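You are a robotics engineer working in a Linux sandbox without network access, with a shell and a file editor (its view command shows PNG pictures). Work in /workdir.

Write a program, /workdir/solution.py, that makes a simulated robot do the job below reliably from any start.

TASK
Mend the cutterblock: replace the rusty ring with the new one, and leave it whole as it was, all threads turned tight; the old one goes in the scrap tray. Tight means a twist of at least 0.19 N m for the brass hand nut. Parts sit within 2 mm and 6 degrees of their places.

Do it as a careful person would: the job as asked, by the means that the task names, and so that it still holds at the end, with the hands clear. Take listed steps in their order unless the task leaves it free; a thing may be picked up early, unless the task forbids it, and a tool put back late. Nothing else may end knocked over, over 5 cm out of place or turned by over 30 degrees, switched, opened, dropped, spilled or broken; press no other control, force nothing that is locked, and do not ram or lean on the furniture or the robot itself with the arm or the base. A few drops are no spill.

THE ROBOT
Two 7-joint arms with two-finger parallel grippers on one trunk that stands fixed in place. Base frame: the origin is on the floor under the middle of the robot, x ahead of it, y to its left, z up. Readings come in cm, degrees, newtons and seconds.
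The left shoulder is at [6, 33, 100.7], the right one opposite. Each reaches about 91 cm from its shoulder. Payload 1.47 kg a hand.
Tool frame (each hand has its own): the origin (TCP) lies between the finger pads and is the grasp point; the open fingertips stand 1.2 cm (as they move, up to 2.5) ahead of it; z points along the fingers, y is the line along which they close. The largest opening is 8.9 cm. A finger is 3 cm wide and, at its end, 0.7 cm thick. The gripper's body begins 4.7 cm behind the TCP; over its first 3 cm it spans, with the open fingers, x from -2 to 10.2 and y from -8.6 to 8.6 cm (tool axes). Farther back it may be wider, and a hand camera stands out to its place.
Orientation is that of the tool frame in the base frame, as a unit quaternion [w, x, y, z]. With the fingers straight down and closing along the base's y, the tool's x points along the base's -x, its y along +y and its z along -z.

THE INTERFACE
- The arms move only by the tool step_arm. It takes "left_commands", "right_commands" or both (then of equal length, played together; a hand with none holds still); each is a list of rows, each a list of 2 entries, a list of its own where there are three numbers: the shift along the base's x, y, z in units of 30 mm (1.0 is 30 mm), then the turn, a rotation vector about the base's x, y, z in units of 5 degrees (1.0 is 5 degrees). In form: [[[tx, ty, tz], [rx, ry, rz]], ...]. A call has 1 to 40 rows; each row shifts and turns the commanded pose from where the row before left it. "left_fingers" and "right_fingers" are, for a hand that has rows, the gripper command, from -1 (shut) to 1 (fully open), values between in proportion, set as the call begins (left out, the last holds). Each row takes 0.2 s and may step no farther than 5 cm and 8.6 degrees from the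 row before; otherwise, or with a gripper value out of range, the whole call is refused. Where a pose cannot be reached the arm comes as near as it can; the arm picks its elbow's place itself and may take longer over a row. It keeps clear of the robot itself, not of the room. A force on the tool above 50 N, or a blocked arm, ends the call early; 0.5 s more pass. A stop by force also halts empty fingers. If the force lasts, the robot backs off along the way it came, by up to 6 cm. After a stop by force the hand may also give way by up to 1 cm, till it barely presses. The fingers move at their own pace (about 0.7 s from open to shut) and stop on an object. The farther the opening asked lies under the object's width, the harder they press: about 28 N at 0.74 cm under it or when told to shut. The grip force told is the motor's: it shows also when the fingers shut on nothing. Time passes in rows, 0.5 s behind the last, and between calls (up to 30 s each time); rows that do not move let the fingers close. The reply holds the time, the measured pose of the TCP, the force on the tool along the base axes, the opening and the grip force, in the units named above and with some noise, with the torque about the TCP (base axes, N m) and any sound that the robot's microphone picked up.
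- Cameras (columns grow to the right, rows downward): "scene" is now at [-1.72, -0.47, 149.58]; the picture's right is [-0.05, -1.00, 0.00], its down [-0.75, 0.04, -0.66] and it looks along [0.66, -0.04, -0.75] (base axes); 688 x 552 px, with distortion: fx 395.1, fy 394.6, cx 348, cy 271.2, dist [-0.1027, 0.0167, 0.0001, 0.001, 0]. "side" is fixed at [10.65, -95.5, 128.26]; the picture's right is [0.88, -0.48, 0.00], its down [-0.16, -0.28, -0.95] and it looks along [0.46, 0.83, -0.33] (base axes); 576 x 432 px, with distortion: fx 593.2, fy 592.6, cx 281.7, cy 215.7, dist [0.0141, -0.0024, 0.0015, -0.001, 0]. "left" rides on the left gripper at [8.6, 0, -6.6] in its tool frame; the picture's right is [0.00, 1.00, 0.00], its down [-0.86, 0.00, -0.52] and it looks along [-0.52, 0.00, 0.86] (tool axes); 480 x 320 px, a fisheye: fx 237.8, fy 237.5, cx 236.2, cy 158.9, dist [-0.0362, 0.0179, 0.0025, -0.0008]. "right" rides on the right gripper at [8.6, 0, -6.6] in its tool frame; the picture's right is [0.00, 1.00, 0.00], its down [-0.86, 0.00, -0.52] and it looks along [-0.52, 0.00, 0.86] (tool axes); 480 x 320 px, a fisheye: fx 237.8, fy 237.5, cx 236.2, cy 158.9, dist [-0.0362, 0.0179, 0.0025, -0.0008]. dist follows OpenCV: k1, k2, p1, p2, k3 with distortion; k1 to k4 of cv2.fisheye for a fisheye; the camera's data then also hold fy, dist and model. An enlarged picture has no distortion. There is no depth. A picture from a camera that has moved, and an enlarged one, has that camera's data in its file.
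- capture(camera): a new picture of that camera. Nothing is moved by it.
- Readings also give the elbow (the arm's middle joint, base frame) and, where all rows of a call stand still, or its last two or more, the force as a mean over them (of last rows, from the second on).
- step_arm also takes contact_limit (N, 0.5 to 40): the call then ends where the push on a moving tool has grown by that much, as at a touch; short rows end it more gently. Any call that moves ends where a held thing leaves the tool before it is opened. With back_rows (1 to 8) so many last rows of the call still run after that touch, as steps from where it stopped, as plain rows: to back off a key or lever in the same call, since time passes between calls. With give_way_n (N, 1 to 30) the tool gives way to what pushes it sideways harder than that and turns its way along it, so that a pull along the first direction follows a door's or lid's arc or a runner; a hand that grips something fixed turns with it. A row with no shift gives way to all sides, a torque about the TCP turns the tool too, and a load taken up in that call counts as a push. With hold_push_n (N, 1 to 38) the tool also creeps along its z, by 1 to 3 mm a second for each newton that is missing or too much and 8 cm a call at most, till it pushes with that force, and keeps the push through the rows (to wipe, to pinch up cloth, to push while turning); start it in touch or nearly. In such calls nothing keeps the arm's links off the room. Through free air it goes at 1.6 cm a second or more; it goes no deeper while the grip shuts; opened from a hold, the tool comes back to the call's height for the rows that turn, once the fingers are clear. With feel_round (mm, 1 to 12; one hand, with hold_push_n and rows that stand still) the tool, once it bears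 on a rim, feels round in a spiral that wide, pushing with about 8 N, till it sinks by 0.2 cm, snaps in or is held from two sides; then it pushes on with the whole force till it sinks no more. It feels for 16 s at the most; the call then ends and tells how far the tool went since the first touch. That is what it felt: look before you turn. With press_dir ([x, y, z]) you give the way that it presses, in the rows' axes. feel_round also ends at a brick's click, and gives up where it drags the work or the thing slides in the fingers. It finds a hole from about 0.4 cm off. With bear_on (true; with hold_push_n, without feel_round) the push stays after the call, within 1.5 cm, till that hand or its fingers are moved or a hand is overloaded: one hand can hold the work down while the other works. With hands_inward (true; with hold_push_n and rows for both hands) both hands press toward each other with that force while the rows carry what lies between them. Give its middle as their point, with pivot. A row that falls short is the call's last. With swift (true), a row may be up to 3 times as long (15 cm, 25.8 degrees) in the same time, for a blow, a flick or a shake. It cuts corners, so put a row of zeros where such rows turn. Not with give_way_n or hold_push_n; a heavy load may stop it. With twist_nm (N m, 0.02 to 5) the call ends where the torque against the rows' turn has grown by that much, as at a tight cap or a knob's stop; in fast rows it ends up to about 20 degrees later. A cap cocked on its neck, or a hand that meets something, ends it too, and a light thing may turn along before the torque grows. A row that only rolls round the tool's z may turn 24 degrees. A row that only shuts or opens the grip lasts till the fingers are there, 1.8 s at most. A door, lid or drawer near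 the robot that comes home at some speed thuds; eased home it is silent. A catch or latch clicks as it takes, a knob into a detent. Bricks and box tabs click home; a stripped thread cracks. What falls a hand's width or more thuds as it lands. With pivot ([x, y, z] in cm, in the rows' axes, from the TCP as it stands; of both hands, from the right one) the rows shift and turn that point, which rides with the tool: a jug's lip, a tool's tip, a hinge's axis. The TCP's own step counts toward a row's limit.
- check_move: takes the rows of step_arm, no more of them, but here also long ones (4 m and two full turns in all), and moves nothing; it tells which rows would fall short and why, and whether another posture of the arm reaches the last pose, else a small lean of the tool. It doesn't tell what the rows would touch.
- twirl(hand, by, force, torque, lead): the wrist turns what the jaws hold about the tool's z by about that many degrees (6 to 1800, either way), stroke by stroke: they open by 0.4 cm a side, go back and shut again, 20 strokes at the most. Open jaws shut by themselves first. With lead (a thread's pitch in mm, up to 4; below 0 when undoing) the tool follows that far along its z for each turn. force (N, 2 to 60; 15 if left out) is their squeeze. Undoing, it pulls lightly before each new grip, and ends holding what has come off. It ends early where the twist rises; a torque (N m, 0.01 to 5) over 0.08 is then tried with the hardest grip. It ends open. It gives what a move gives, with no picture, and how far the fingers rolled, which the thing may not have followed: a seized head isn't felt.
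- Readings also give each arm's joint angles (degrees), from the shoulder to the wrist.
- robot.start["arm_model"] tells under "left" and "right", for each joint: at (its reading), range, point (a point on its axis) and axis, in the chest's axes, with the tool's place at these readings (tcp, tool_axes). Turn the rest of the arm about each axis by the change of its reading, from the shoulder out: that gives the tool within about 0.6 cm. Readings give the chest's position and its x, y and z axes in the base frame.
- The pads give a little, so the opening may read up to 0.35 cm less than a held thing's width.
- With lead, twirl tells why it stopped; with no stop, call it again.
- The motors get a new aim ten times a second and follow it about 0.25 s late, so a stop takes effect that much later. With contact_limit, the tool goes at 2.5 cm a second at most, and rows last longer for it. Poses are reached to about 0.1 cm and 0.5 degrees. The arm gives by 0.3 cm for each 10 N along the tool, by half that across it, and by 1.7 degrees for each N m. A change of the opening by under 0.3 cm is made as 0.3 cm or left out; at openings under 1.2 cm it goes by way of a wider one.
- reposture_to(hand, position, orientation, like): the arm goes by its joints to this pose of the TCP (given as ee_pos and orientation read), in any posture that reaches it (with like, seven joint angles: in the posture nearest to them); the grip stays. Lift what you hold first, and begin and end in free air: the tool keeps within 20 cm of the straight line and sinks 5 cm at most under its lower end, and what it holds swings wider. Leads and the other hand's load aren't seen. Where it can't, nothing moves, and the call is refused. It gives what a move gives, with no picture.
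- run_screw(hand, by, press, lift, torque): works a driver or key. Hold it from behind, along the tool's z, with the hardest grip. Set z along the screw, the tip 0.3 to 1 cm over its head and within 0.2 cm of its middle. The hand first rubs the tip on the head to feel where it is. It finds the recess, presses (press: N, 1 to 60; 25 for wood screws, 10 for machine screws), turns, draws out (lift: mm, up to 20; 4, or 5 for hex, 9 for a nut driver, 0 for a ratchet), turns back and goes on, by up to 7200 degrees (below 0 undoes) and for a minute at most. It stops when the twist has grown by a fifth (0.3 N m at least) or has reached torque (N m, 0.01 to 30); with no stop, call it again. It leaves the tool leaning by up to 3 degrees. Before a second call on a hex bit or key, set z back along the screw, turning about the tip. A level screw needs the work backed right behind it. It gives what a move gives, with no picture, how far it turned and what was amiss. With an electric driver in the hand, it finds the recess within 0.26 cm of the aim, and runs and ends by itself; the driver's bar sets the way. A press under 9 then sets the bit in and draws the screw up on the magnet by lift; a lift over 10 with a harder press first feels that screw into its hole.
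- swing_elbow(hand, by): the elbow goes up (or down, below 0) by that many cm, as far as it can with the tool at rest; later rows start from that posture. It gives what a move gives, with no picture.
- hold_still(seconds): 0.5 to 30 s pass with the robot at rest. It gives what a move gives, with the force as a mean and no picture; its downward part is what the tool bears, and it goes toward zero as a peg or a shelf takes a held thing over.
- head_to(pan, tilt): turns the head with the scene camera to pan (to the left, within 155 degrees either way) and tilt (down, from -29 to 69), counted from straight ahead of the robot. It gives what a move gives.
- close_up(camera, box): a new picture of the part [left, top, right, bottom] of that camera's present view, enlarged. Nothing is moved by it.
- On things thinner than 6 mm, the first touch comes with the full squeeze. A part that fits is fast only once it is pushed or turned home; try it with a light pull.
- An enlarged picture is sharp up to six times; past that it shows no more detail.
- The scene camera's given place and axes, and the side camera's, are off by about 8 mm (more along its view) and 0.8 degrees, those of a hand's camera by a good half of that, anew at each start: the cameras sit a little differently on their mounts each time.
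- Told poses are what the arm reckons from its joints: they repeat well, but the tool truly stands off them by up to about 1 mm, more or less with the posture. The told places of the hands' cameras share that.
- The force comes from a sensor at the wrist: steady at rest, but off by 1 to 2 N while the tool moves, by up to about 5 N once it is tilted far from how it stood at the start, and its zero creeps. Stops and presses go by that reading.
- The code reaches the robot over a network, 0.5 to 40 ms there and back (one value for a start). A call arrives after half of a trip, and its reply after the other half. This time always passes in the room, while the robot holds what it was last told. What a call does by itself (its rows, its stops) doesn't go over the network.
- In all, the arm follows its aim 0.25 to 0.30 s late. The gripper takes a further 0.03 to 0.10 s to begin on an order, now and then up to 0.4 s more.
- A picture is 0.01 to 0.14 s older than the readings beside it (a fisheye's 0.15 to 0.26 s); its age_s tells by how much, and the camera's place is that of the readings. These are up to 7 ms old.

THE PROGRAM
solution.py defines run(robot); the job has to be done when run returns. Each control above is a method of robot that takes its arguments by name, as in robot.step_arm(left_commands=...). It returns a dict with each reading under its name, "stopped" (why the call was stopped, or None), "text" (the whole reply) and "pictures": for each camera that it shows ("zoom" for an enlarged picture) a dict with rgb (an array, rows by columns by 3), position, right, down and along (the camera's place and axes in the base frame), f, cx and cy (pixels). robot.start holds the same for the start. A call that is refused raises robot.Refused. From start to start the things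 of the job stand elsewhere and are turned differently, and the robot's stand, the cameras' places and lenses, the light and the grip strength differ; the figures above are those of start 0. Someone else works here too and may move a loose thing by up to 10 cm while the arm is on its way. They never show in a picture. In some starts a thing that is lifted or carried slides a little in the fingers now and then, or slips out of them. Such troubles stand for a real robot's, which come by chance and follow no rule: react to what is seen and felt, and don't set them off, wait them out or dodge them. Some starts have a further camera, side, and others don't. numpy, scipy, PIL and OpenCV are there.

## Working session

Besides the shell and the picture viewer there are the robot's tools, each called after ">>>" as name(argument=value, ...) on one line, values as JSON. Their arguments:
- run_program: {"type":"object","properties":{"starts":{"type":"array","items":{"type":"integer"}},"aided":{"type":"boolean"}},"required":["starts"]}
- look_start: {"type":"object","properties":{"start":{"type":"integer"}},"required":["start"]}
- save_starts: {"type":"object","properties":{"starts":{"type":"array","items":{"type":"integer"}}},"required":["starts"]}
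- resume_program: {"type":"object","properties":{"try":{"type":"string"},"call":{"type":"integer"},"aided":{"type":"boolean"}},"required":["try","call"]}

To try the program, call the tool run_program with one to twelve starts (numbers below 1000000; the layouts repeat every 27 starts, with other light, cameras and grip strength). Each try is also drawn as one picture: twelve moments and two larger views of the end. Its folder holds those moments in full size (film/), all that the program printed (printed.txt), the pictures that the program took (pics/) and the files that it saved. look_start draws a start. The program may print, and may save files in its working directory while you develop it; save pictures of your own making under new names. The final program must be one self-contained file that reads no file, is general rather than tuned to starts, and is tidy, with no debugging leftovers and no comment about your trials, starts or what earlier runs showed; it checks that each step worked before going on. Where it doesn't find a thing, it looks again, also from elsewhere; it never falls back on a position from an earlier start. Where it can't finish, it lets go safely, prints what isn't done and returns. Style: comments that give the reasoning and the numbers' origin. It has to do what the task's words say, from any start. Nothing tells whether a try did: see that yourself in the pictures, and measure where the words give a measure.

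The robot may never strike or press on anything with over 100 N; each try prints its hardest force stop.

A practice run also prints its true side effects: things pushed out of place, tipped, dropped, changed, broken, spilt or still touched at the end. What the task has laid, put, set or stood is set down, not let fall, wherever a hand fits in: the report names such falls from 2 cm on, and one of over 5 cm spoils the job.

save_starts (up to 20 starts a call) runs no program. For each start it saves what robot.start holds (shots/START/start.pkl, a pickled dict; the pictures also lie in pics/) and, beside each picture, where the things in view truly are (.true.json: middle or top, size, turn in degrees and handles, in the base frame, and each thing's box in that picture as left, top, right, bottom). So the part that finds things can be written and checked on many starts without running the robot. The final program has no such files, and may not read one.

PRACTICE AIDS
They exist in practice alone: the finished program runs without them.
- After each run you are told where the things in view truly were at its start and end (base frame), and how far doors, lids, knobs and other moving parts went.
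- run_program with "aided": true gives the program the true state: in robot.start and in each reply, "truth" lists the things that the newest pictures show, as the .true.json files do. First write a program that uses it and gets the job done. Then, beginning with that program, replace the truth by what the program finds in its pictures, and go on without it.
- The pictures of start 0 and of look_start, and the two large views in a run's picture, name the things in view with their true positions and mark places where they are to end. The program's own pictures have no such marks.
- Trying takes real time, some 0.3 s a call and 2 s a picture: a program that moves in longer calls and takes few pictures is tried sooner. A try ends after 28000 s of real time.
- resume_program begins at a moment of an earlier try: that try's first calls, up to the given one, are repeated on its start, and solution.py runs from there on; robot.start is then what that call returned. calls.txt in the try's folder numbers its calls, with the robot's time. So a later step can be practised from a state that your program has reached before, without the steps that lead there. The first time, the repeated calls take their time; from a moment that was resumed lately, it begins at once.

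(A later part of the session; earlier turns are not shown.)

```bash
cd /workdir && cat src/g_plans.py src/f_arm.py
```

```text
# ---------------------------------------------------------------- planning

MOST_LEAN = 56.0        # beyond this the hand's body comes down on the bench
FINGER_ROOM = 1.3       # the jaws open this much wider than the part
UNDER_TIPS = 0.25       # the fingertips end this far above a part's underside
SHIFTS = (0, 0.6, 0.95, 1.25)   # of a part across the 3 cm wide pads: enough for leans of 0, 15, 30 and 55 degrees


def grip_lean(grip):
    """The angle from the fingers to a held part's axis: 0 is square from the top face,
    180 square from the underside, and above 0 the camera is on the top face's side."""
    return float(np.degrees(np.arctan2(grip.axis[0], -grip.axis[2])))


def grip_on(shape, lean=0, shift=0.0, depth=None):
    """A part's pose in the tool frame, its middle that deep between the fingertips.

    Leaning fingers have a low corner; with the part shifted toward it, that corner stays off the bench.
    """
    depth = depth or min(shape.half, shape.below - UNDER_TIPS, 1.55 - shift)
    return Pose([-np.sign(wrap(lean, 180)) * shift, 0, tips_ahead(2 * shape.radius) - depth], turn(SIDE, -lean) @ DOWN)


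class Planner:
    """Chooses grasps, places and ways at which the hand keeps clear of all that is known."""

    def __init__(self, arm, bench):
        self.arm, self.bench = arm, bench

    @staticmethod
    def outline_of_hand(part, grip=None, opened=True):
        """The hand's points round a part; with a grip, also those of the part that it holds."""
        width = 2 * part.shape.radius
        points = hand_points(width + FINGER_ROOM * opened, tips_ahead(width))
        if grip is None:
            return points
        face = np.vstack([heading(np.arange(0, 360, 20.0)) * part.shape.radius * k for k in (0.4, 1)])
        return np.vstack([points, grip.apply(np.vstack([face - UP * part.shape.below, face + UP * part.shape.above]))])

    def clearance(self, tool, hand, margin, without=None):
        points = np.vstack([tool.apply(hand), self.arm.underside(tool)])
        return float((points[:, 2] - self.bench.height_under(points, margin, without)).min())

    def clear_above(self, tool, hand, least=0.0):
        """The pose raised till the hand can move sideways there: 1 cm over all within 1.5 cm."""
        return tool.raised(max(least, 1.0 - self.clearance(tool, hand, 1.5)))

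    def way(self, end, hand):
        """Corners of the lowest clear way to a pose: up, across and down. None if there is none."""
        start = self.arm.pose
        first, last = self.clear_above(start, hand), self.clear_above(end, hand)
        extras = lattice(*[[0, 3, 6, 9, 12, 15, 19]] * 2)
        for a, b in extras[np.argsort(extras.sum(1), kind="stable")]:
            a, b = first.raised(a), last.raised(b)
            if self.arm.reaches(a, 0) and self.arm.reaches(b, 0) and all(
                    self.arm.reaches(pose, 0) and self.clearance(pose, hand, 1.4) > 0.8
                    for pose in self.arm.between(a, b, 2.0, 15)):
                return [a, b, end]
        return None

    def can_get_to(self, tool, hover, hand):
        corners = self.arm.reaches(hover) and self.way(hover, hand)
        if not corners:
            return False
        poses = [self.arm.pose]
        for corner in corners + [tool]:
            poses += self.arm.between(poses[-1], corner, 8.0, 20)
        return self.arm.could_play(poses[1:])

    def effort(self, tool):
        """A cost for an awkward pose, or None beyond the arm. It leans best away from its shoulder."""
        lean = 180 - tool.tilt
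        if lean > MOST_LEAN or not self.arm.reaches(tool):
            return None
        winding = self.arm.stance(tool)[6]
        if not WINDINGS[0] <= winding <= WINDINGS[1]:
            return None
        inward = (1 - unit(flat(tool.axis)) @ heading(self.arm.azimuth(tool.p))) / 2
        return abs(winding - self.arm.winding) / 40 + 0.3 * lean * inward ** 2

    def grips(self, part, lean):
        """Where a part may sit in the hand at that lean, each with a cost."""
        if 45 < part.pose.tilt < 135:
            return [(0, grip_on(part.shape, lean, depth=1.0))]
        return [(5 * shift, grip_on(part.shape, lean, shift)) for shift in (SHIFTS if wrap(lean, 180) else SHIFTS[:1])]

    def grasps(self, part, lean):
        """The tool poses that take a part at that lean, best first; those with little room come last."""
        # Start from the level diameter: a part on its edge can be taken only across that.
        level_line = np.cross(part.pose.axis, UP)
        first = bearing_of(level_line @ part.pose.R) - 90 if np.linalg.norm(level_line) > 0.1 else 0
        options = []
        for cost, grip in self.grips(part, lean):
            for spin in first + np.arange(0, 360, 10):
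                tool = part.pose.spun(spin) @ grip.inverse()
                effort = self.effort(tool)
                if effort is not None:
                    options.append((cost + effort + part.shape.awkward(spin), tool))
        tools = [tool for _, tool in sorted(options, key=lambda option: option[0])]
        hand = self.outline_of_hand(part)
        return (tool for margin in (0.8, 0.25) for tool in tools if self.clearance(tool, hand, margin, part) > 0.13)

    def grasp(self, part, wanted, either_face):
        """The tool pose to take a part in, as near to the wanted lean as can be, and the pose over it."""
        # The camera looks at the grasp point under 45 degrees and has to see one of the faces.
        leans = [lean for lean in range(-175, 185, 5) if abs(np.cos(np.radians(lean - 45))) > 0.4]
        hand = self.outline_of_hand(part)
        for lean in sorted(leans, key=lambda lean: abs(wrap(lean - wanted - 1, 180 if either_face else 360))):
            for tool in islice(self.grasps(part, lean), 8):
                hover = self.clear_above(tool, hand, 3.5)
                if self.can_get_to(tool, hover, hand):
                    return tool, hover
        raise Trouble("no way to take hold of the " + part.name)

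    def placings(self, part, grip, spot, rests):
        """Tool poses that set a held part down on the spot, with its axis at one of the given tilts."""
        hand = self.outline_of_hand(part)
        options = []
        for rest, winding in lattice(rests, np.arange(0, 360, 15)):
            upright = self.arm.posed(spot, winding) @ grip
            axis = unit(flat(upright.axis)) if rest == 90 else UP * np.cos(np.radians(rest))
            pose = Pose(spot + UP * part.height_when_resting(axis), upright.aligned(axis).R)
            tool = pose @ grip.inverse()
            effort = self.effort(tool)
            if effort is not None:
                # A part on its edge should face sideways: the arm can lean to both sides of it.
                options.append((rest + effort + 20 * abs(axis @ heading(self.arm.azimuth(spot))), tool))
        tools = [tool for _, tool in sorted(options, key=lambda option: option[0])]
        return (tool for tool in tools if self.clearance(tool, hand, 0.5) > 0.05)

    def spots(self, room_wanted):
        """Free places on the bench, best first: roomy, near the stand and in easy reach."""
        room = self.bench.room()
        reach = apart(CELLS, self.arm.shoulder)
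        # The hand reaches straight down to 71 cm; a thing that is shifted a little should stay within that.
        merit = (np.minimum(room, room_wanted) - 0.12 * apart(CELLS, self.bench.stand.p)
                 - 0.5 * np.maximum(reach - 62, 0))
        good = (room > 6) & (reach > 48) & (reach < 69)
        return at_height(CELLS[good][best_apart(CELLS[good], merit[good], 6, 6)], self.bench.z)

# ---------------------------------------------------------------- the arm

DOWN = np.diag([-1.0, 1.0, -1.0])       # fingers straight down, closing along y
FULLY_OPEN = 8.9
# The winding is the wrist's roll, counted from where the hand camera is nearest
# to the shoulder. The last joint's ends lie near 0 and 360, give or take 30 with the elbow.
WINDINGS = (40.0, 320.0)


class Trouble(Exception):
    """A step didn't work, but may after a fresh look."""


class Stuck(Exception):
    """There is no way on."""


def tips_ahead(opening):
    """How far the fingertips stand ahead of the TCP: they swing forward as they close."""
    return float(np.interp(opening, [0, 2, 4, 4.6, 5.4, 6.5, 7.5, 8.9],
                           [2.45, 2.54, 2.42, 2.36, 2.26, 2.02, 1.76, 1.23]))


def hand_points(opening, tips):
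    """Points all over the hand, in its tool frame; close together on the fingers."""
    width = np.linspace(-1.5, 1.5, 7)
    # A finger's thickness grows from its tip back to the knuckle.
    finger = [(tips, 0.7), (tips - 0.6, 0.75), (tips - 1.2, 0.8), (tips - 2, 0.9), (-2, 1.1),
              (-3.5, 1.4), (-5, 1.9), (-8.5, 4.6)]
    points = [lattice(width, [side * opening / 2, side * (opening / 2 + thick)], [z])
              for z, thick in finger for side in (-1, 1)]
    body = np.linspace(-5.2, 5.2, 7)
    points += [lattice([-2.2, 0, 2.2], body, [-4.7]), lattice([-3.8, 3.8], body, [-9, -12, -15]),
               lattice([-5.5], [-2.5, 0, 2.5], [-8, -13]),
               lattice([5, 7, 9, 10.8], [-2, 0, 2], [-5.5, -11])]       # the camera and its bracket
    return np.vstack(points)


class Arm:
    """One arm. Every move starts from the measured pose, so no errors add up."""

    def __init__(self, robot, side):
        self.robot, self.side = robot, side
        start = robot.start
        first_joint = start["arm_model"][side]["point"][0]
        self.shoulder = start["chest position"] + np.dot(first_joint, start["chest axes"])
        self.read(start)

    def read(self, reply):
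        w, x, y, z = reply[self.side + "_orientation"]
        self.pose = Pose(reply[self.side + "_ee_pos"], Rotation.from_quat([x, y, z, w]).as_matrix())
        self.force = np.array(reply[self.side + "_ft_force"])
        self.torque = np.array(reply[self.side + "_wrist_torque"])
        self.width = reply[self.side + "_gripper_width"]
        self.stopped = reply["stopped"]
        self.winding = self.stance(self.pose)[6]

    def azimuth(self, point):
        return bearing_of(point - self.shoulder)

    def stance(self, pose):
        """A pose as place, lean (rotation vector) and winding: going straight in these spares the wrist."""
        lean = swing(-UP, pose.axis)
        yaw = bearing_of(from_rotvec(-lean) @ -pose.R[:, 0])
        return np.r_[pose.p, lean, (yaw - self.azimuth(pose.p)) % 360]

    def posed(self, p, winding, lean=(0, 0, 0)):
        return Pose(p, from_rotvec(lean) @ turn(UP, self.azimuth(p) + winding) @ DOWN)

    def wrist(self, pose):
        """The wrist's centre: by the arm model 24.7 cm behind the TCP and 7.6 toward the shoulder."""
        inward = flat(self.shoulder - pose.p)
        return pose.p - 24.7 * pose.axis + 7.6 * unit(inward - (inward @ pose.axis) * pose.axis)

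    def reaches(self, pose, spare=0.5):
        """The stretched arm has its wrist 64.3 cm from the shoulder."""
        return np.linalg.norm(self.wrist(pose) - self.shoulder) < 64.3 - spare

    def underside(self, pose):
        """Points under the wrist and the forearm (6 cm in radius), the arm taken as stretched."""
        wrist = self.wrist(pose)
        spine = [pose.p - 20 * pose.axis] + [wrist + unit(self.shoulder - wrist) * d for d in (0, 7, 14)]
        bowl = np.vstack([heading(np.arange(0, 360, 60.0)) * 5 - UP * 3.5, -UP * 6])
        return (np.array(spine)[:, None] + bowl).reshape(-1, 3)

    def between(self, start, end, step=3.5, degrees=8.0):
        """Poses from start (left out) to end, at most step and degrees apart."""
        a, b = self.stance(start), self.stance(end)
        count = max(1, int(np.ceil(np.linalg.norm(end.p - start.p) / step)))
        while True:
            stances = np.linspace(a, b, count + 1)
            poses = [self.posed(s[:3], s[6], s[3:6]) for s in stances]
            widest = max(p.angle_to(q) for p, q in zip(poses, poses[1:]))
            if widest <= degrees and abs(b[6] - a[6]) / count < 90:
                return poses[1:]
            count = max(count + 1, int(np.ceil(count * widest / degrees)))

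    @staticmethod
    def rows(poses):
        return [[list((b.p - a.p) / 3), list(rotvec(b.R @ a.R.T) / 5)] for a, b in zip(poses, poses[1:])]

    def play(self, poses, opening=None, **options):
        """Runs the tool through the poses, one in each row; False if something stopped it."""
        rows = self.rows([self.pose] + poses)
        if opening is not None:
            options[self.side + "_fingers"] = float(np.clip(2 * opening / FULLY_OPEN - 1, -1, 1))
        for i in range(0, len(rows), 40):
            self.read(self.robot.step_arm(**{self.side + "_commands": rows[i:i + 40]}, **options))
            if self.stopped:
                return False
        return True

    def could_play(self, poses):
        """Asks the robot whether it can follow these poses; they may lie far apart."""
        rows = self.rows([self.pose] + poses)
        return "would fall short" not in " ".join(self.robot.check_move(**{self.side + "_commands": rows}))

    def go(self, *corners, opening=None, step=3.5):
        """A move through free air; a still row at each corner keeps the arm from cutting it."""
        poses = [self.pose]
        for corner in corners:
            poses += self.between(poses[-1], corner, step) + [corner]
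        if not self.play(poses[1:], opening):
            raise Trouble("a move was stopped: " + self.stopped)
        if np.linalg.norm(self.pose.p - corners[-1].p) > 0.6 or self.pose.angle_to(corners[-1]) > 3:
            raise Trouble("the arm fell short")

    def feel(self, end, step=0.12, limit=5.0):
        """Moves till the tool meets something; True if it did. Short rows make a gentle touch."""
        return not self.play(self.between(self.pose, end, step), contact_limit=limit)

    def roll(self, degrees, rate=24.0, rise=0.0, **options):
        """Rolls a tool that points down, anticlockwise from above; False if something stopped it."""
        count = int(np.ceil(abs(degrees) / rate))
        shares = np.arange(1, count + 1) / count
        return self.play([self.pose.spun(-degrees * s).raised(rise * s) for s in shares], **options)

    def grip(self, opening):
        self.play([self.pose], opening)

    def rest(self):
        self.read(self.robot.hold_still(seconds=0.5))


class Eye:
    """The camera on the working hand."""

    def __init__(self, robot, arm):
        self.robot, self.arm = robot, arm
        self.lens = View(robot.start["pictures"][arm.side])
        self.on_tool = arm.pose.inverse() @ self.lens.told
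        self.mount = Pose(np.zeros(3))      # how its true place differs from the told one
        self.bench_tone = np.zeros(3)

    def camera(self, tool):
        return tool @ self.on_tool @ self.mount

    def aim(self):
        """Lets the arm come to rest: a picture is up to 0.26 s older than its readings."""
        self.arm.rest()
        self.lens.camera = self.camera(self.arm.pose)

    def wide(self, bench, hand):
        """The whole picture, less the hand's points; it also brings the bench's map up to date."""
        self.aim()
        view = View(self.robot.capture(camera=self.arm.side)["pictures"][self.arm.side], self.mount)
        palm = lattice([4], [-9, 9], [-3.5, -5.5])      # it fills the picture's lower edge
        view.leave_out(self.arm.pose.apply(np.vstack([hand[hand[:, 2] > -4], palm])))
        view.learn_bench(at_height(CELLS, bench.z)[bench.top_mask()])
        self.bench_tone = view.bench_tone
        bench.note(view)
        return view

    def close(self, points, margin):
        """An enlarged picture of the points with margin cm round them."""
        self.aim()
        height, width = self.lens.rgb.shape[:2]
        uv = self.lens.project(np.reshape(points, (-1, 1, 3)) + margin * np.vstack([np.eye(3), -np.eye(3)]))
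        low, high = uv.min((0, 1)), uv.max((0, 1))
        half = np.clip((high - low).max() / 2, width / 12, height / 2)     # sharp up to six times
        middle = np.clip((low + high) / 2, half, [width - half, height - half])
        box = [float(v) for v in (*(middle - half), *(middle + half))]
        view = View(self.robot.close_up(camera=self.arm.side, box=box)["pictures"]["zoom"], self.mount)
        view.bench_tone = self.bench_tone
        return view
```

```bash
cd /workdir && cat src/h_looking.py src/e_bench.py
```

```text
# ---------------------------------------------------------------- moving about and looking

GOOD_FIT = 0.55         # the right pose of a part scores 0.7 to 1, a wrong one up to about 0.5
SURE_FIT = 0.66         # what is asked in a search: the leaflet's drawings score up to 0.55
STEEL, RUSTY = [GREY, GLARE], [RUST, RED]
UPRIGHT = np.eye(3)[None]
# Axes about 20 degrees apart, for a part that leans on something or stands on its edge.
ASKEW = np.array([turn(heading(a), tilt) for tilt in (18, 36, 54, 72, 90)
                  for a in np.linspace(0, 360 if tilt < 90 else 180, int(8 + tilt / 9), endpoint=False)])


class Worker:
    """The left arm with its camera: moves clear of things, and finds them."""

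    def __init__(self, robot):
        self.robot = robot
        self.arm = Arm(robot, "left")
        self.eye = Eye(robot, self.arm)
        self.bench = Bench()
        self.plan = Planner(self.arm, self.bench)
        self.held = None        # the part in the jaws,
        self.grip = None        # and its pose in the tool frame

    def hand(self):
        if self.held:
            return self.plan.outline_of_hand(self.held, self.grip, opened=False)
        return hand_points(self.arm.width, tips_ahead(self.arm.width))

    def jaws_hold(self, part):
        """The pads give, and flutes and gullets make a part narrower, by up to 0.3 cm."""
        return -0.4 < self.arm.width - 2 * part.shape.radius < 0.25

    def check_hold(self):
        if self.held and not self.jaws_hold(self.held):
            part, self.held = self.held, None
            part.last_seen = self.arm.pose.p
            raise Trouble("the " + part.name + " slipped out of the fingers")

    def go(self, *corners, **options):
        try:
            self.arm.go(*corners, **options)
        finally:
            self.check_hold()

    def feel(self, end, **options):
        touched = self.arm.feel(end, **options)
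        self.check_hold()
        return touched

    def travel(self, end, opening=None):
        hand = self.hand()
        if opening is not None:
            hand = np.vstack([hand, hand_points(opening, tips_ahead(opening))])
        corners = self.plan.way(end, hand)
        if corners is None:
            raise Trouble("there is no clear way for the hand")
        self.go(*corners, opening=opening)

    def look(self):
        return self.eye.wide(self.bench, self.hand())

    def overlook(self, point, winding):
        """A pose from which the camera has the point in the middle of its picture, or as nearly as it reaches.

        A load is kept lower, in case it slips.
        """
        height = self.bench.z + (19 if self.held else 27)
        # The camera is 8.6 cm behind the TCP and 6.6 above; its free view centres 15 degrees from the vertical.
        ahead = 0.27 * (height + 6.6 - point[2]) - 8.6
        offset = flat(point - ahead * heading(self.arm.azimuth(point) + winding) - self.arm.shoulder)
        offset *= np.clip(np.linalg.norm(offset), 45, 64) / np.linalg.norm(offset)
        return self.arm.posed(at_height(self.arm.shoulder + offset, height), winding)

    def sideways(self):
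        """The two windings, the nearer first, at which the picture's long side covers near and far."""
        return (90, 270) if self.arm.winding < 180 else (270, 90)

    def sweep(self, places):
        """Wide views: first of the given places, to which the caller may add, then of the whole bench."""
        everywhere = [self.bench.stand.p + (x, y, 0) for x, y in
                      ((-5, 0), (-8, -18), (8, -18), (-8, -38), (5, 0), (-8, 18), (8, 18), (-5, 36))]
        windings = self.sideways()
        for n in range(len(everywhere) + 3):
            if places or everywhere:
                view_from = self.overlook((places or everywhere).pop(0), windings[n % 2])
                self.travel(self.plan.clear_above(view_from, self.hand()), None if self.held else FULLY_OPEN)
                yield self.look()

    def on_spindle(self, point):
        return apart(point, self.bench.stand.p) < 1.5

    def seat(self, part):
        """The height of a part's origin when it sits on the base."""
        base = self.bench.base
        return base.pose.p[2] + base.shape.half + part.shape.below

    def blockers(self, part, point):
        if self.on_spindle(point):
            return self.bench.spindle()
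        return self.bench.column() + [other.solid for other in self.bench.lying(part)]

    def accept(self, part, view, pose, quality):
        """Takes a fitted pose as the part's, if it is good, has the part's colour and is no other part's."""
        twin = any(other.shape is part.shape and np.linalg.norm(other.pose.p - pose.p) < 1
                   for other in self.bench.lying(part))
        if quality < GOOD_FIT or twin or not part.has_its_colour(view, pose):
            return False
        # One picture tells distance only by size. Most parts rest squarely on
        # something known, and that tells it better, if the edges agree.
        axis = min((UP, -UP, unit(flat(pose.axis) + 1e-6)), key=lambda a: angle_between(a, pose.axis))
        in_tray = self.bench.tray is not None and self.bench.outside_tray(pose.p) < 0
        height = (self.seat(part) if self.on_spindle(pose.p)
                  else self.bench.z + TRAY_FLOOR * in_tray + part.height_when_resting(axis))
        sight = pose.p - view.camera.p
        if abs(height - pose.p[2]) < 0.017 * np.linalg.norm(sight) and angle_between(axis, pose.axis) < 8:
            resting = Pose(pose.p + sight * (height - pose.p[2]) / sight[2], pose.aligned(axis).R)
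            blockers = self.blockers(part, pose.p)
            if axis[2]:
                resting = refine(view, part.shape, resting, ON_A_PLANE, blockers, (0.07, 0.05))
            if score(view, part.shape, resting, blockers) > quality - 0.08:
                pose = resting
        part.pose, part.last_seen = pose, pose.p
        return True

    def inspect(self, part):
        """A close look at a part from where the hand is; True if it is about where it was."""
        view = self.eye.close(part.pose.p, part.shape.radius + 1.2)
        places, step = around(view, part.pose.p, 1.1, (-0.5, 0, 0.5))
        found = fit(view, part.shape, places, step, part.pose.R[None], ANYHOW, self.blockers(part, part.pose.p),
                    either_face=not self.on_spindle(part.pose.p) and part.shape is not BEARING)
        return self.accept(part, view, *found)

    def examine(self, part, place):
        """An enlarged look at a patch on the bench; True if it is the part, lying any way up."""
        view = self.eye.close(place, 5)
        blockers = self.blockers(part, place)
        places, step = around(view, place, 2.4, (-0.5, 0.8))
        found = fit(view, part.shape, places, step, UPRIGHT, ANYHOW, blockers, either_face=True)
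        if found[1] < 0.8:
            places, step = around(view, place, 2.1, (1.0,))
            found = max(found, fit(view, part.shape, places, step, ASKEW, ANYHOW, blockers, either_face=True),
                        key=lambda f: f[1])
        pose, quality = found
        return (quality > SURE_FIT and -0.3 < pose.p[2] - self.bench.z < 6
                and self.accept(part, view, pose, quality))

    def over_stack(self):
        return self.arm.posed(self.bench.stand.p + UP * (NUT_TOP + 4), np.clip(self.arm.winding, *WINDINGS))

    def find_on_spindle(self, part):
        """Looks for a part at all heights on the spindle: it may have fallen back onto it."""
        self.travel(self.plan.clear_above(self.over_stack(), self.hand()), FULLY_OPEN)
        heights = np.arange(self.seat(part), self.bench.z + SPINDLE_TOP + 1.5, 0.25)
        view = self.eye.close([at_height(self.bench.stand.p, z) for z in heights[[0, -1]]], part.shape.radius + 0.5)
        places = flat(self.bench.stand.p) + lattice(span(0.3, 0.15), span(0.3, 0.15), heights)
        axes = np.vstack([UPRIGHT, ASKEW[:10]])
        pose, quality = fit(view, part.shape, places, 0.2, axes, ANYHOW, self.bench.spindle(), either_face=True)
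        return pose.p[2] > heights[0] - 0.5 and self.accept(part, view, pose, quality)

    def move_stand(self, shift):
        """Notes that the stand is elsewhere, with all that sits on it."""
        for part in self.bench.lying() + [self.bench.base]:
            if self.on_spindle(part.pose.p):
                part.pose = part.pose.shifted(shift)
                part.last_seen = part.pose.p
        self.bench.stand = self.bench.stand.shifted(shift)

    def find_stand(self, top):
        """Looks for the stack by its top part, as far off as someone may have moved it; True if seen."""
        for winding in self.sideways():
            self.travel(self.plan.clear_above(self.overlook(top.pose.p, winding), self.hand()))
            view = self.eye.close(top.pose.p, 13)
            pose, quality = fit(view, top.shape, *around(view, top.pose.p, 11), UPRIGHT, ON_A_PLANE)
            if quality > GOOD_FIT and top.has_its_colour(view, pose):
                self.move_stand(flat(pose.p - top.pose.p))
                return True
        return False

    def find(self, part):
        """Looks for a part that is not where it was: there first, then all over the bench."""
        part.pose = None
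        if apart(part.last_seen, self.bench.stand.p) < 4 and self.find_on_spindle(part):
            return
        for view in self.sweep([at_height(part.last_seen, self.bench.z)]):
            def unlikely(place):
                taken = any(apart(place, other.pose.p) < 1.5 for other in self.bench.lying())
                return apart(place, part.last_seen) + 40 * taken

            if any(self.examine(part, place) for place in sorted(self.bench.likely_parts(view), key=unlikely)[:3]):
                return
        if not self.find_on_spindle(part):
            raise Stuck("the " + part.name + " is nowhere to be seen on the bench")

    def sight_tray(self, view):
        """Fits the tray in a wide view; gives the places that want a better look, or None on success."""
        patches = list(self.bench.likely_trays(view)[:1])
        for place in patches:
            pose, quality = fit_box(view, TRAY, place, 2.4, self.bench.column())
            corners = pose.apply(lattice([-1, 1], [-1, 1], [1]) * np.r_[TRAY_HALF - 1, TRAY_TOP])
            if quality > 0.8 and view.shows(corners).sum() >= 3:
                self.bench.tray = pose
                return None
        return patches

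    def find_tray(self, places):
        for view in self.sweep(places):
            glimpsed = self.sight_tray(view)
            if glimpsed is None:
                return
            places += glimpsed
        raise Stuck("the scrap tray is nowhere to be seen")

    def rest_pose(self):
        """A pose up and back to the left, clear of the bench and of the head's view."""
        return self.arm.posed(self.arm.shoulder + (42, 4, 5), 180)

    def survey(self):
        """Finds the stand, the tray and the new ring; gives the nut and the new ring."""
        right = Arm(self.robot, "right")
        aside = right.shoulder + (22, -9, 7) - right.pose.p     # there it hides nothing and is out of the way
        count = int(np.linalg.norm(aside) / 4.5) + 1
        right.play([right.pose.shifted(aside * (n + 1) / count) for n in range(count)])
        # A posture with the elbow straight over the arm and every joint far from its ends.
        ready = self.rest_pose()
        self.arm.read(self.robot.reposture_to(
            hand="left", position=list(ready.p), like=[-5, 5, 0, 90, 0, 85, 0],
            orientation=list(np.roll(Rotation.from_matrix(ready.R).as_quat(), 1))))
        for pan in (5, 30, -20):
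            self.robot.head_to(pan=pan, tilt=47)
            scene = View(self.robot.capture(camera="scene")["pictures"]["scene"])
            scene.learn_bench(lattice(np.arange(55, 85), np.arange(-30, 30), [self.bench.z]))
            for place in self.bench.likely_stands(scene)[:2]:
                nut = self.measure_stand(scene, place)
                if nut:
                    return nut, self.take_stock(scene)
        raise Stuck("the cutterblock is nowhere to be seen")

    def measure_stand(self, scene, place):
        """Looks at the nut from four sides and touches it: that gives its place and the camera's on the hand."""
        bench, arm = self.bench, self.arm
        nut = Part("nut", NUT, [BRASS, GLARE], level(place + UP * (NUT_TOP - NUT.half)))
        bench.stand, bench.base = level(place), nut
        bench.note(scene)
        sightings = []
        for winding in (50, 60, 180, 300):
            first = not sightings
            self.go(self.overlook(nut.pose.p, winding) if first else arm.posed(nut.pose.p + UP * 4.6, winding),
                    opening=FULLY_OPEN)
            if first:
                wide = self.look()
            # The head camera's errors come to 4 cm at this distance, the hand camera's to 1.
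            view = self.eye.close(nut.pose.p, 7 if first else 3.6)
            places, step = around(view, nut.pose.p, *((5.4, range(-3, 4)) if first else (2.0, (-0.7, 0, 0.7))))
            nut.pose, quality = fit(view, NUT, places, step, UPRIGHT, LEVEL)
            if quality < GOOD_FIT or not nut.has_its_colour(view, nut.pose):
                return None
            sightings.append((view, nut.pose))
        top = calibrate(sightings)[1].p + UP * NUT.half
        above = arm.posed(top + UP * (tips_ahead(0) + 1.3), arm.winding)
        self.go(above, opening=0)
        touched = arm.feel(above.raised(-3), step=0.15)
        top[2] = arm.pose.p[2] - tips_ahead(0)
        self.go(above)
        for view, _ in sightings:
            view.correct(None)
        mount, nut.pose = calibrate(sightings, top[2] - NUT.half)
        if not touched or min(score(view, NUT, nut.pose) for view, _ in sightings) < GOOD_FIT:
            return None
        self.eye.mount, bench.z = mount, top[2] - NUT_TOP
        wide.correct(mount)
        bench.stand = level(at_height(nut.pose.p, bench.z))
        bench.stand = level(bench.stand.p, fit_box(wide, PLATE, bench.stand.p, 0, bench.column())[0].yaw)
        # Now that the stand's place is known, the head's picture can be laid over the map more truly.
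        scene.camera = scene.camera.shifted(bench.stand.p - place)
        bench.bare[:] = False
        bench.note(scene)
        bench.note(wide)
        return nut

    def take_stock(self, scene):
        """Finds the tray and the new ring, before anything is taken apart."""
        bench = self.bench
        self.find_tray(list(bench.likely_trays(scene)[:1]))
        new = Part("new ring", RING, STEEL)
        patches = list(bench.likely_parts(scene)) or [bench.stand.p - 10 * OUT]
        new.last_seen = min(patches, key=lambda place: apart(place, (bench.stand.p + bench.tray.p) / 2))
        self.find(new)
        bench.parts.append(new)
        return new

# ---------------------------------------------------------------- the bench

CELL = 0.5              # a map of all that the working arm can reach, and a little more
XS, YS = np.arange(30, 115, CELL), np.arange(-50, 80, CELL)
CELLS = lattice(XS, YS, [0]).reshape(len(XS), len(YS), 3)


def cells(cm):
    return int(round(cm / CELL))


def cell_of(points):
    index = np.rint((points[..., :2] - CELLS[0, 0, :2]) / CELL).astype(int)
    return np.clip(index[..., 0], 0, len(XS) - 1), np.clip(index[..., 1], 0, len(YS) - 1)


def peaks(values, least):
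    """The cells at which a map has its highest local maxima, best first."""
    top = (values == ndimage.maximum_filter(values, cells(4))) & (values > least)
    return CELLS[top][best_apart(CELLS[top], values[top], 12, 3)]


def wider_than(mask, cm):
    """The pieces of a mask in which a disc of that diameter fits."""
    core = ndimage.distance_transform_edt(mask) > cells(cm / 2)
    return ndimage.distance_transform_edt(~core) <= cells(cm / 2 + 1) if core.any() else core


class Part:
    """One piece of the cutterblock. Its pose is None while it is held or not found."""

    def __init__(self, name, shape, colours, pose=None):
        self.name, self.shape, self.colours, self.pose = name, shape, colours, pose
        self.last_seen = None

    @property
    def solid(self):
        return self.pose, self.shape.radius, -self.shape.below, self.shape.above

    def height_when_resting(self, axis):
        """How high the origin is over a flat support, with the part's z along the axis."""
        s, upright = self.shape, axis[2]
        rim = s.radius * np.sqrt(max(0.0, 1 - upright ** 2)) + s.half * abs(upright)
        return max(rim, s.below * upright, -s.above * upright)

    def shares(self, view, pose):
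        """How much of the face that the view shows has each colour.

        At 1.7 cm from the axis lies the bearing's seal, and plain metal on the others.
        """
        face = np.sign(pose.axis @ (view.camera.p - pose.p)) * self.shape.half
        found = view.colours(pose.apply(heading(np.arange(0, 360, 10.0)) * 1.7 + UP * face))
        return np.bincount(found, minlength=6) / len(found)

    def has_its_colour(self, view, pose):
        return self.shares(view, pose)[list(self.colours)].sum() > 0.4


class Bench:
    """What is known of the bench and of the things on it."""

    def __init__(self):
        self.z = 74.0           # a usual bench; its true height follows from touching the nut
        self.stand = None       # the spindle's foot, at bench height, turned like its plate
        self.base = None        # the uppermost part on the spindle that is not being worked on
        self.tray = None
        self.parts = []         # the parts that are not beneath the base
        self.bare = np.zeros(CELLS.shape[:2], bool)
        self.to_tall = np.zeros(CELLS.shape[:2])

    def column(self):
        """The stack up to the base part, and the spindle, as things that hide others."""
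        top = self.base.pose.p[2] + self.base.shape.half - self.z
        return [(self.stand, RING.radius, 0, top), (self.stand, 0.95, 0, SPINDLE_TOP)]

    def spindle(self):
        return [(self.stand, 0.9, 0, SPINDLE_TOP - 1.4), (self.stand, 0.65, 0, SPINDLE_TOP)]

    def lying(self, without=None):
        return [part for part in self.parts if part.pose is not None and part is not without]

    def note(self, view):
        """Brings the map up to date from a wide view."""
        points = at_height(CELLS, self.z)
        solids = self.column() + [part.solid for part in self.lying()]
        widened = [(pose, radius + 0.8, low, high + 0.8) for pose, radius, low, high in solids]
        seen = view.shows(points) & ~hidden_by(widened, view.camera.p, points)
        bare = ndimage.median_filter(view.colours(points) == BENCH, 3)
        self.bare = np.where(seen, bare, self.bare)
        # Whatever covers 16 cm of bench across and is none of the job's things
        # may be tall: the leaflet on its easel, other kit, or a corner never seen.
        covered = ~self.bare & np.maximum.accumulate(self.top_mask(), 0)
        if self.tray is not None:
            covered &= self.outside_tray(points) > 1
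        tall = covered & wider_than(covered, 16)
        self.to_tall = ndimage.distance_transform_edt(~tall) * CELL if tall.any() else np.full(tall.shape, np.inf)

    def top_mask(self):
        """The bare cells that hang together: green specks on the leaflet or the floor are left out."""
        labels, _ = ndimage.label(ndimage.binary_opening(self.bare, iterations=cells(1)))
        sizes = np.bincount(labels.ravel())
        return (labels > 0) & (sizes[labels] > cells(12) ** 2)

    def outside_tray(self, points):
        """How far the points are outside the tray's outer wall; below 0 inside."""
        return (np.abs(self.tray.inverse().apply(points)[..., :2]) - TRAY_HALF).max(-1)

    def height_under(self, points, margin, without=None):
        """The top of whatever stands under each point, with all things widened by the margin."""
        from_axis = apart(points, self.stand.p)
        on_plate = np.abs(self.stand.inverse().apply(points)[:, :2]).max(1) - PLATE_HALF
        things = [(on_plate, self.z + PLATE_TOP), (self.to_tall[cell_of(points)], self.z + 35)]
        things += [(from_axis - radius, self.z + top) for _, radius, _, top in self.column()]
        things += [(apart(points, part.pose.p) - part.shape.radius,
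                    part.pose.p[2] + part.height_when_resting(-part.pose.axis)) for part in self.lying(without)]
        if self.tray is not None:
            outside = self.outside_tray(points)
            things += [(outside, self.z + TRAY_FLOOR), (np.abs(outside + TRAY_WALL) - TRAY_WALL, self.z + TRAY_TOP)]
        return np.max([np.where(distance < margin, top, self.z) for distance, top in things], 0)

    def room(self):
        """For each cell, how far it is to the nearest thing or to the bench's edge."""
        room = ndimage.distance_transform_edt(self.top_mask()) * CELL
        room = np.minimum(room, apart(CELLS, self.stand.p) - PLATE_HALF * 1.42)
        for part in self.lying():
            room = np.minimum(room, apart(CELLS, part.pose.p) - part.shape.radius)
        return room if self.tray is None else np.minimum(room, self.outside_tray(CELLS))

    def likely_stands(self, view):
        """Places with a brass disc on a grey column on a green plate, all full size, best first."""
        points = at_height(CELLS, self.z)

        def share(offsets, kind):
            return (view.colours(points[:, :, None] + offsets) == kind).mean(-1)

        circle = heading(np.arange(0, 360, 45.0))
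        across = unit(np.cross(view.camera.axis, UP))
        nut = np.vstack([circle * 1.6 + UP * NUT_TOP, circle * 1.6 + UP * (NUT_TOP - 1)])
        beside_nut = lattice([-3.5, 3.5], [NUT_TOP - 1, NUT_TOP]) @ [across, UP]
        column = lattice([-2, 0, 2], [3, 5, 7, 9]) @ [across, UP]
        beside_column = lattice([-4.5, 4.5], [-2, 1, 4]) @ [across, UP]
        merit = ((share(nut, BRASS) - share(beside_nut, BRASS)) * view.shows(points)
                 * np.maximum(share(column, GREY) + share(beside_column, BENCH) - 1, 0))
        return at_height(peaks(ndimage.gaussian_filter(merit, 1), 0.15), self.z)

    def likely_trays(self, view):
        """The middles of red patches of about the tray's size."""
        points = at_height(CELLS, self.z + TRAY_TOP / 2)
        red = np.isin(view.colours(points), [RED]) & view.shows(points)
        return at_height(peaks(ndimage.gaussian_filter(red.astype(float), cells(4.5)), 0.3), self.z)

    def likely_parts(self, view):
        """The middles of patches of a part's size that are neither bench nor tray nor the stack."""
        points = at_height(CELLS, self.z + 1.2)
        widened = [(pose, radius + 0.3, low, high + 0.3) for pose, radius, low, high in self.column()]
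        found = view.colours(points)
        odd = (found != BENCH) & view.shows(points) & ~hidden_by(widened, view.camera.p, points)
        if self.tray is not None:
            odd &= (found != RED) | (self.outside_tray(points) > 2)
        large = wider_than(odd, 8)
        # A flat part gives 0.55 or more here, one on its edge about 0.35, the corner of a large thing less.
        merit = (ndimage.gaussian_filter((odd & ~large) * 1.0, cells(1.5))
                 - ndimage.gaussian_filter(large * 1.0, cells(3)))
        on_bench = ndimage.distance_transform_edt(~self.top_mask()) * CELL < 8
        return at_height(peaks(merit * on_bench, 0.25), self.z + 1.2)
```

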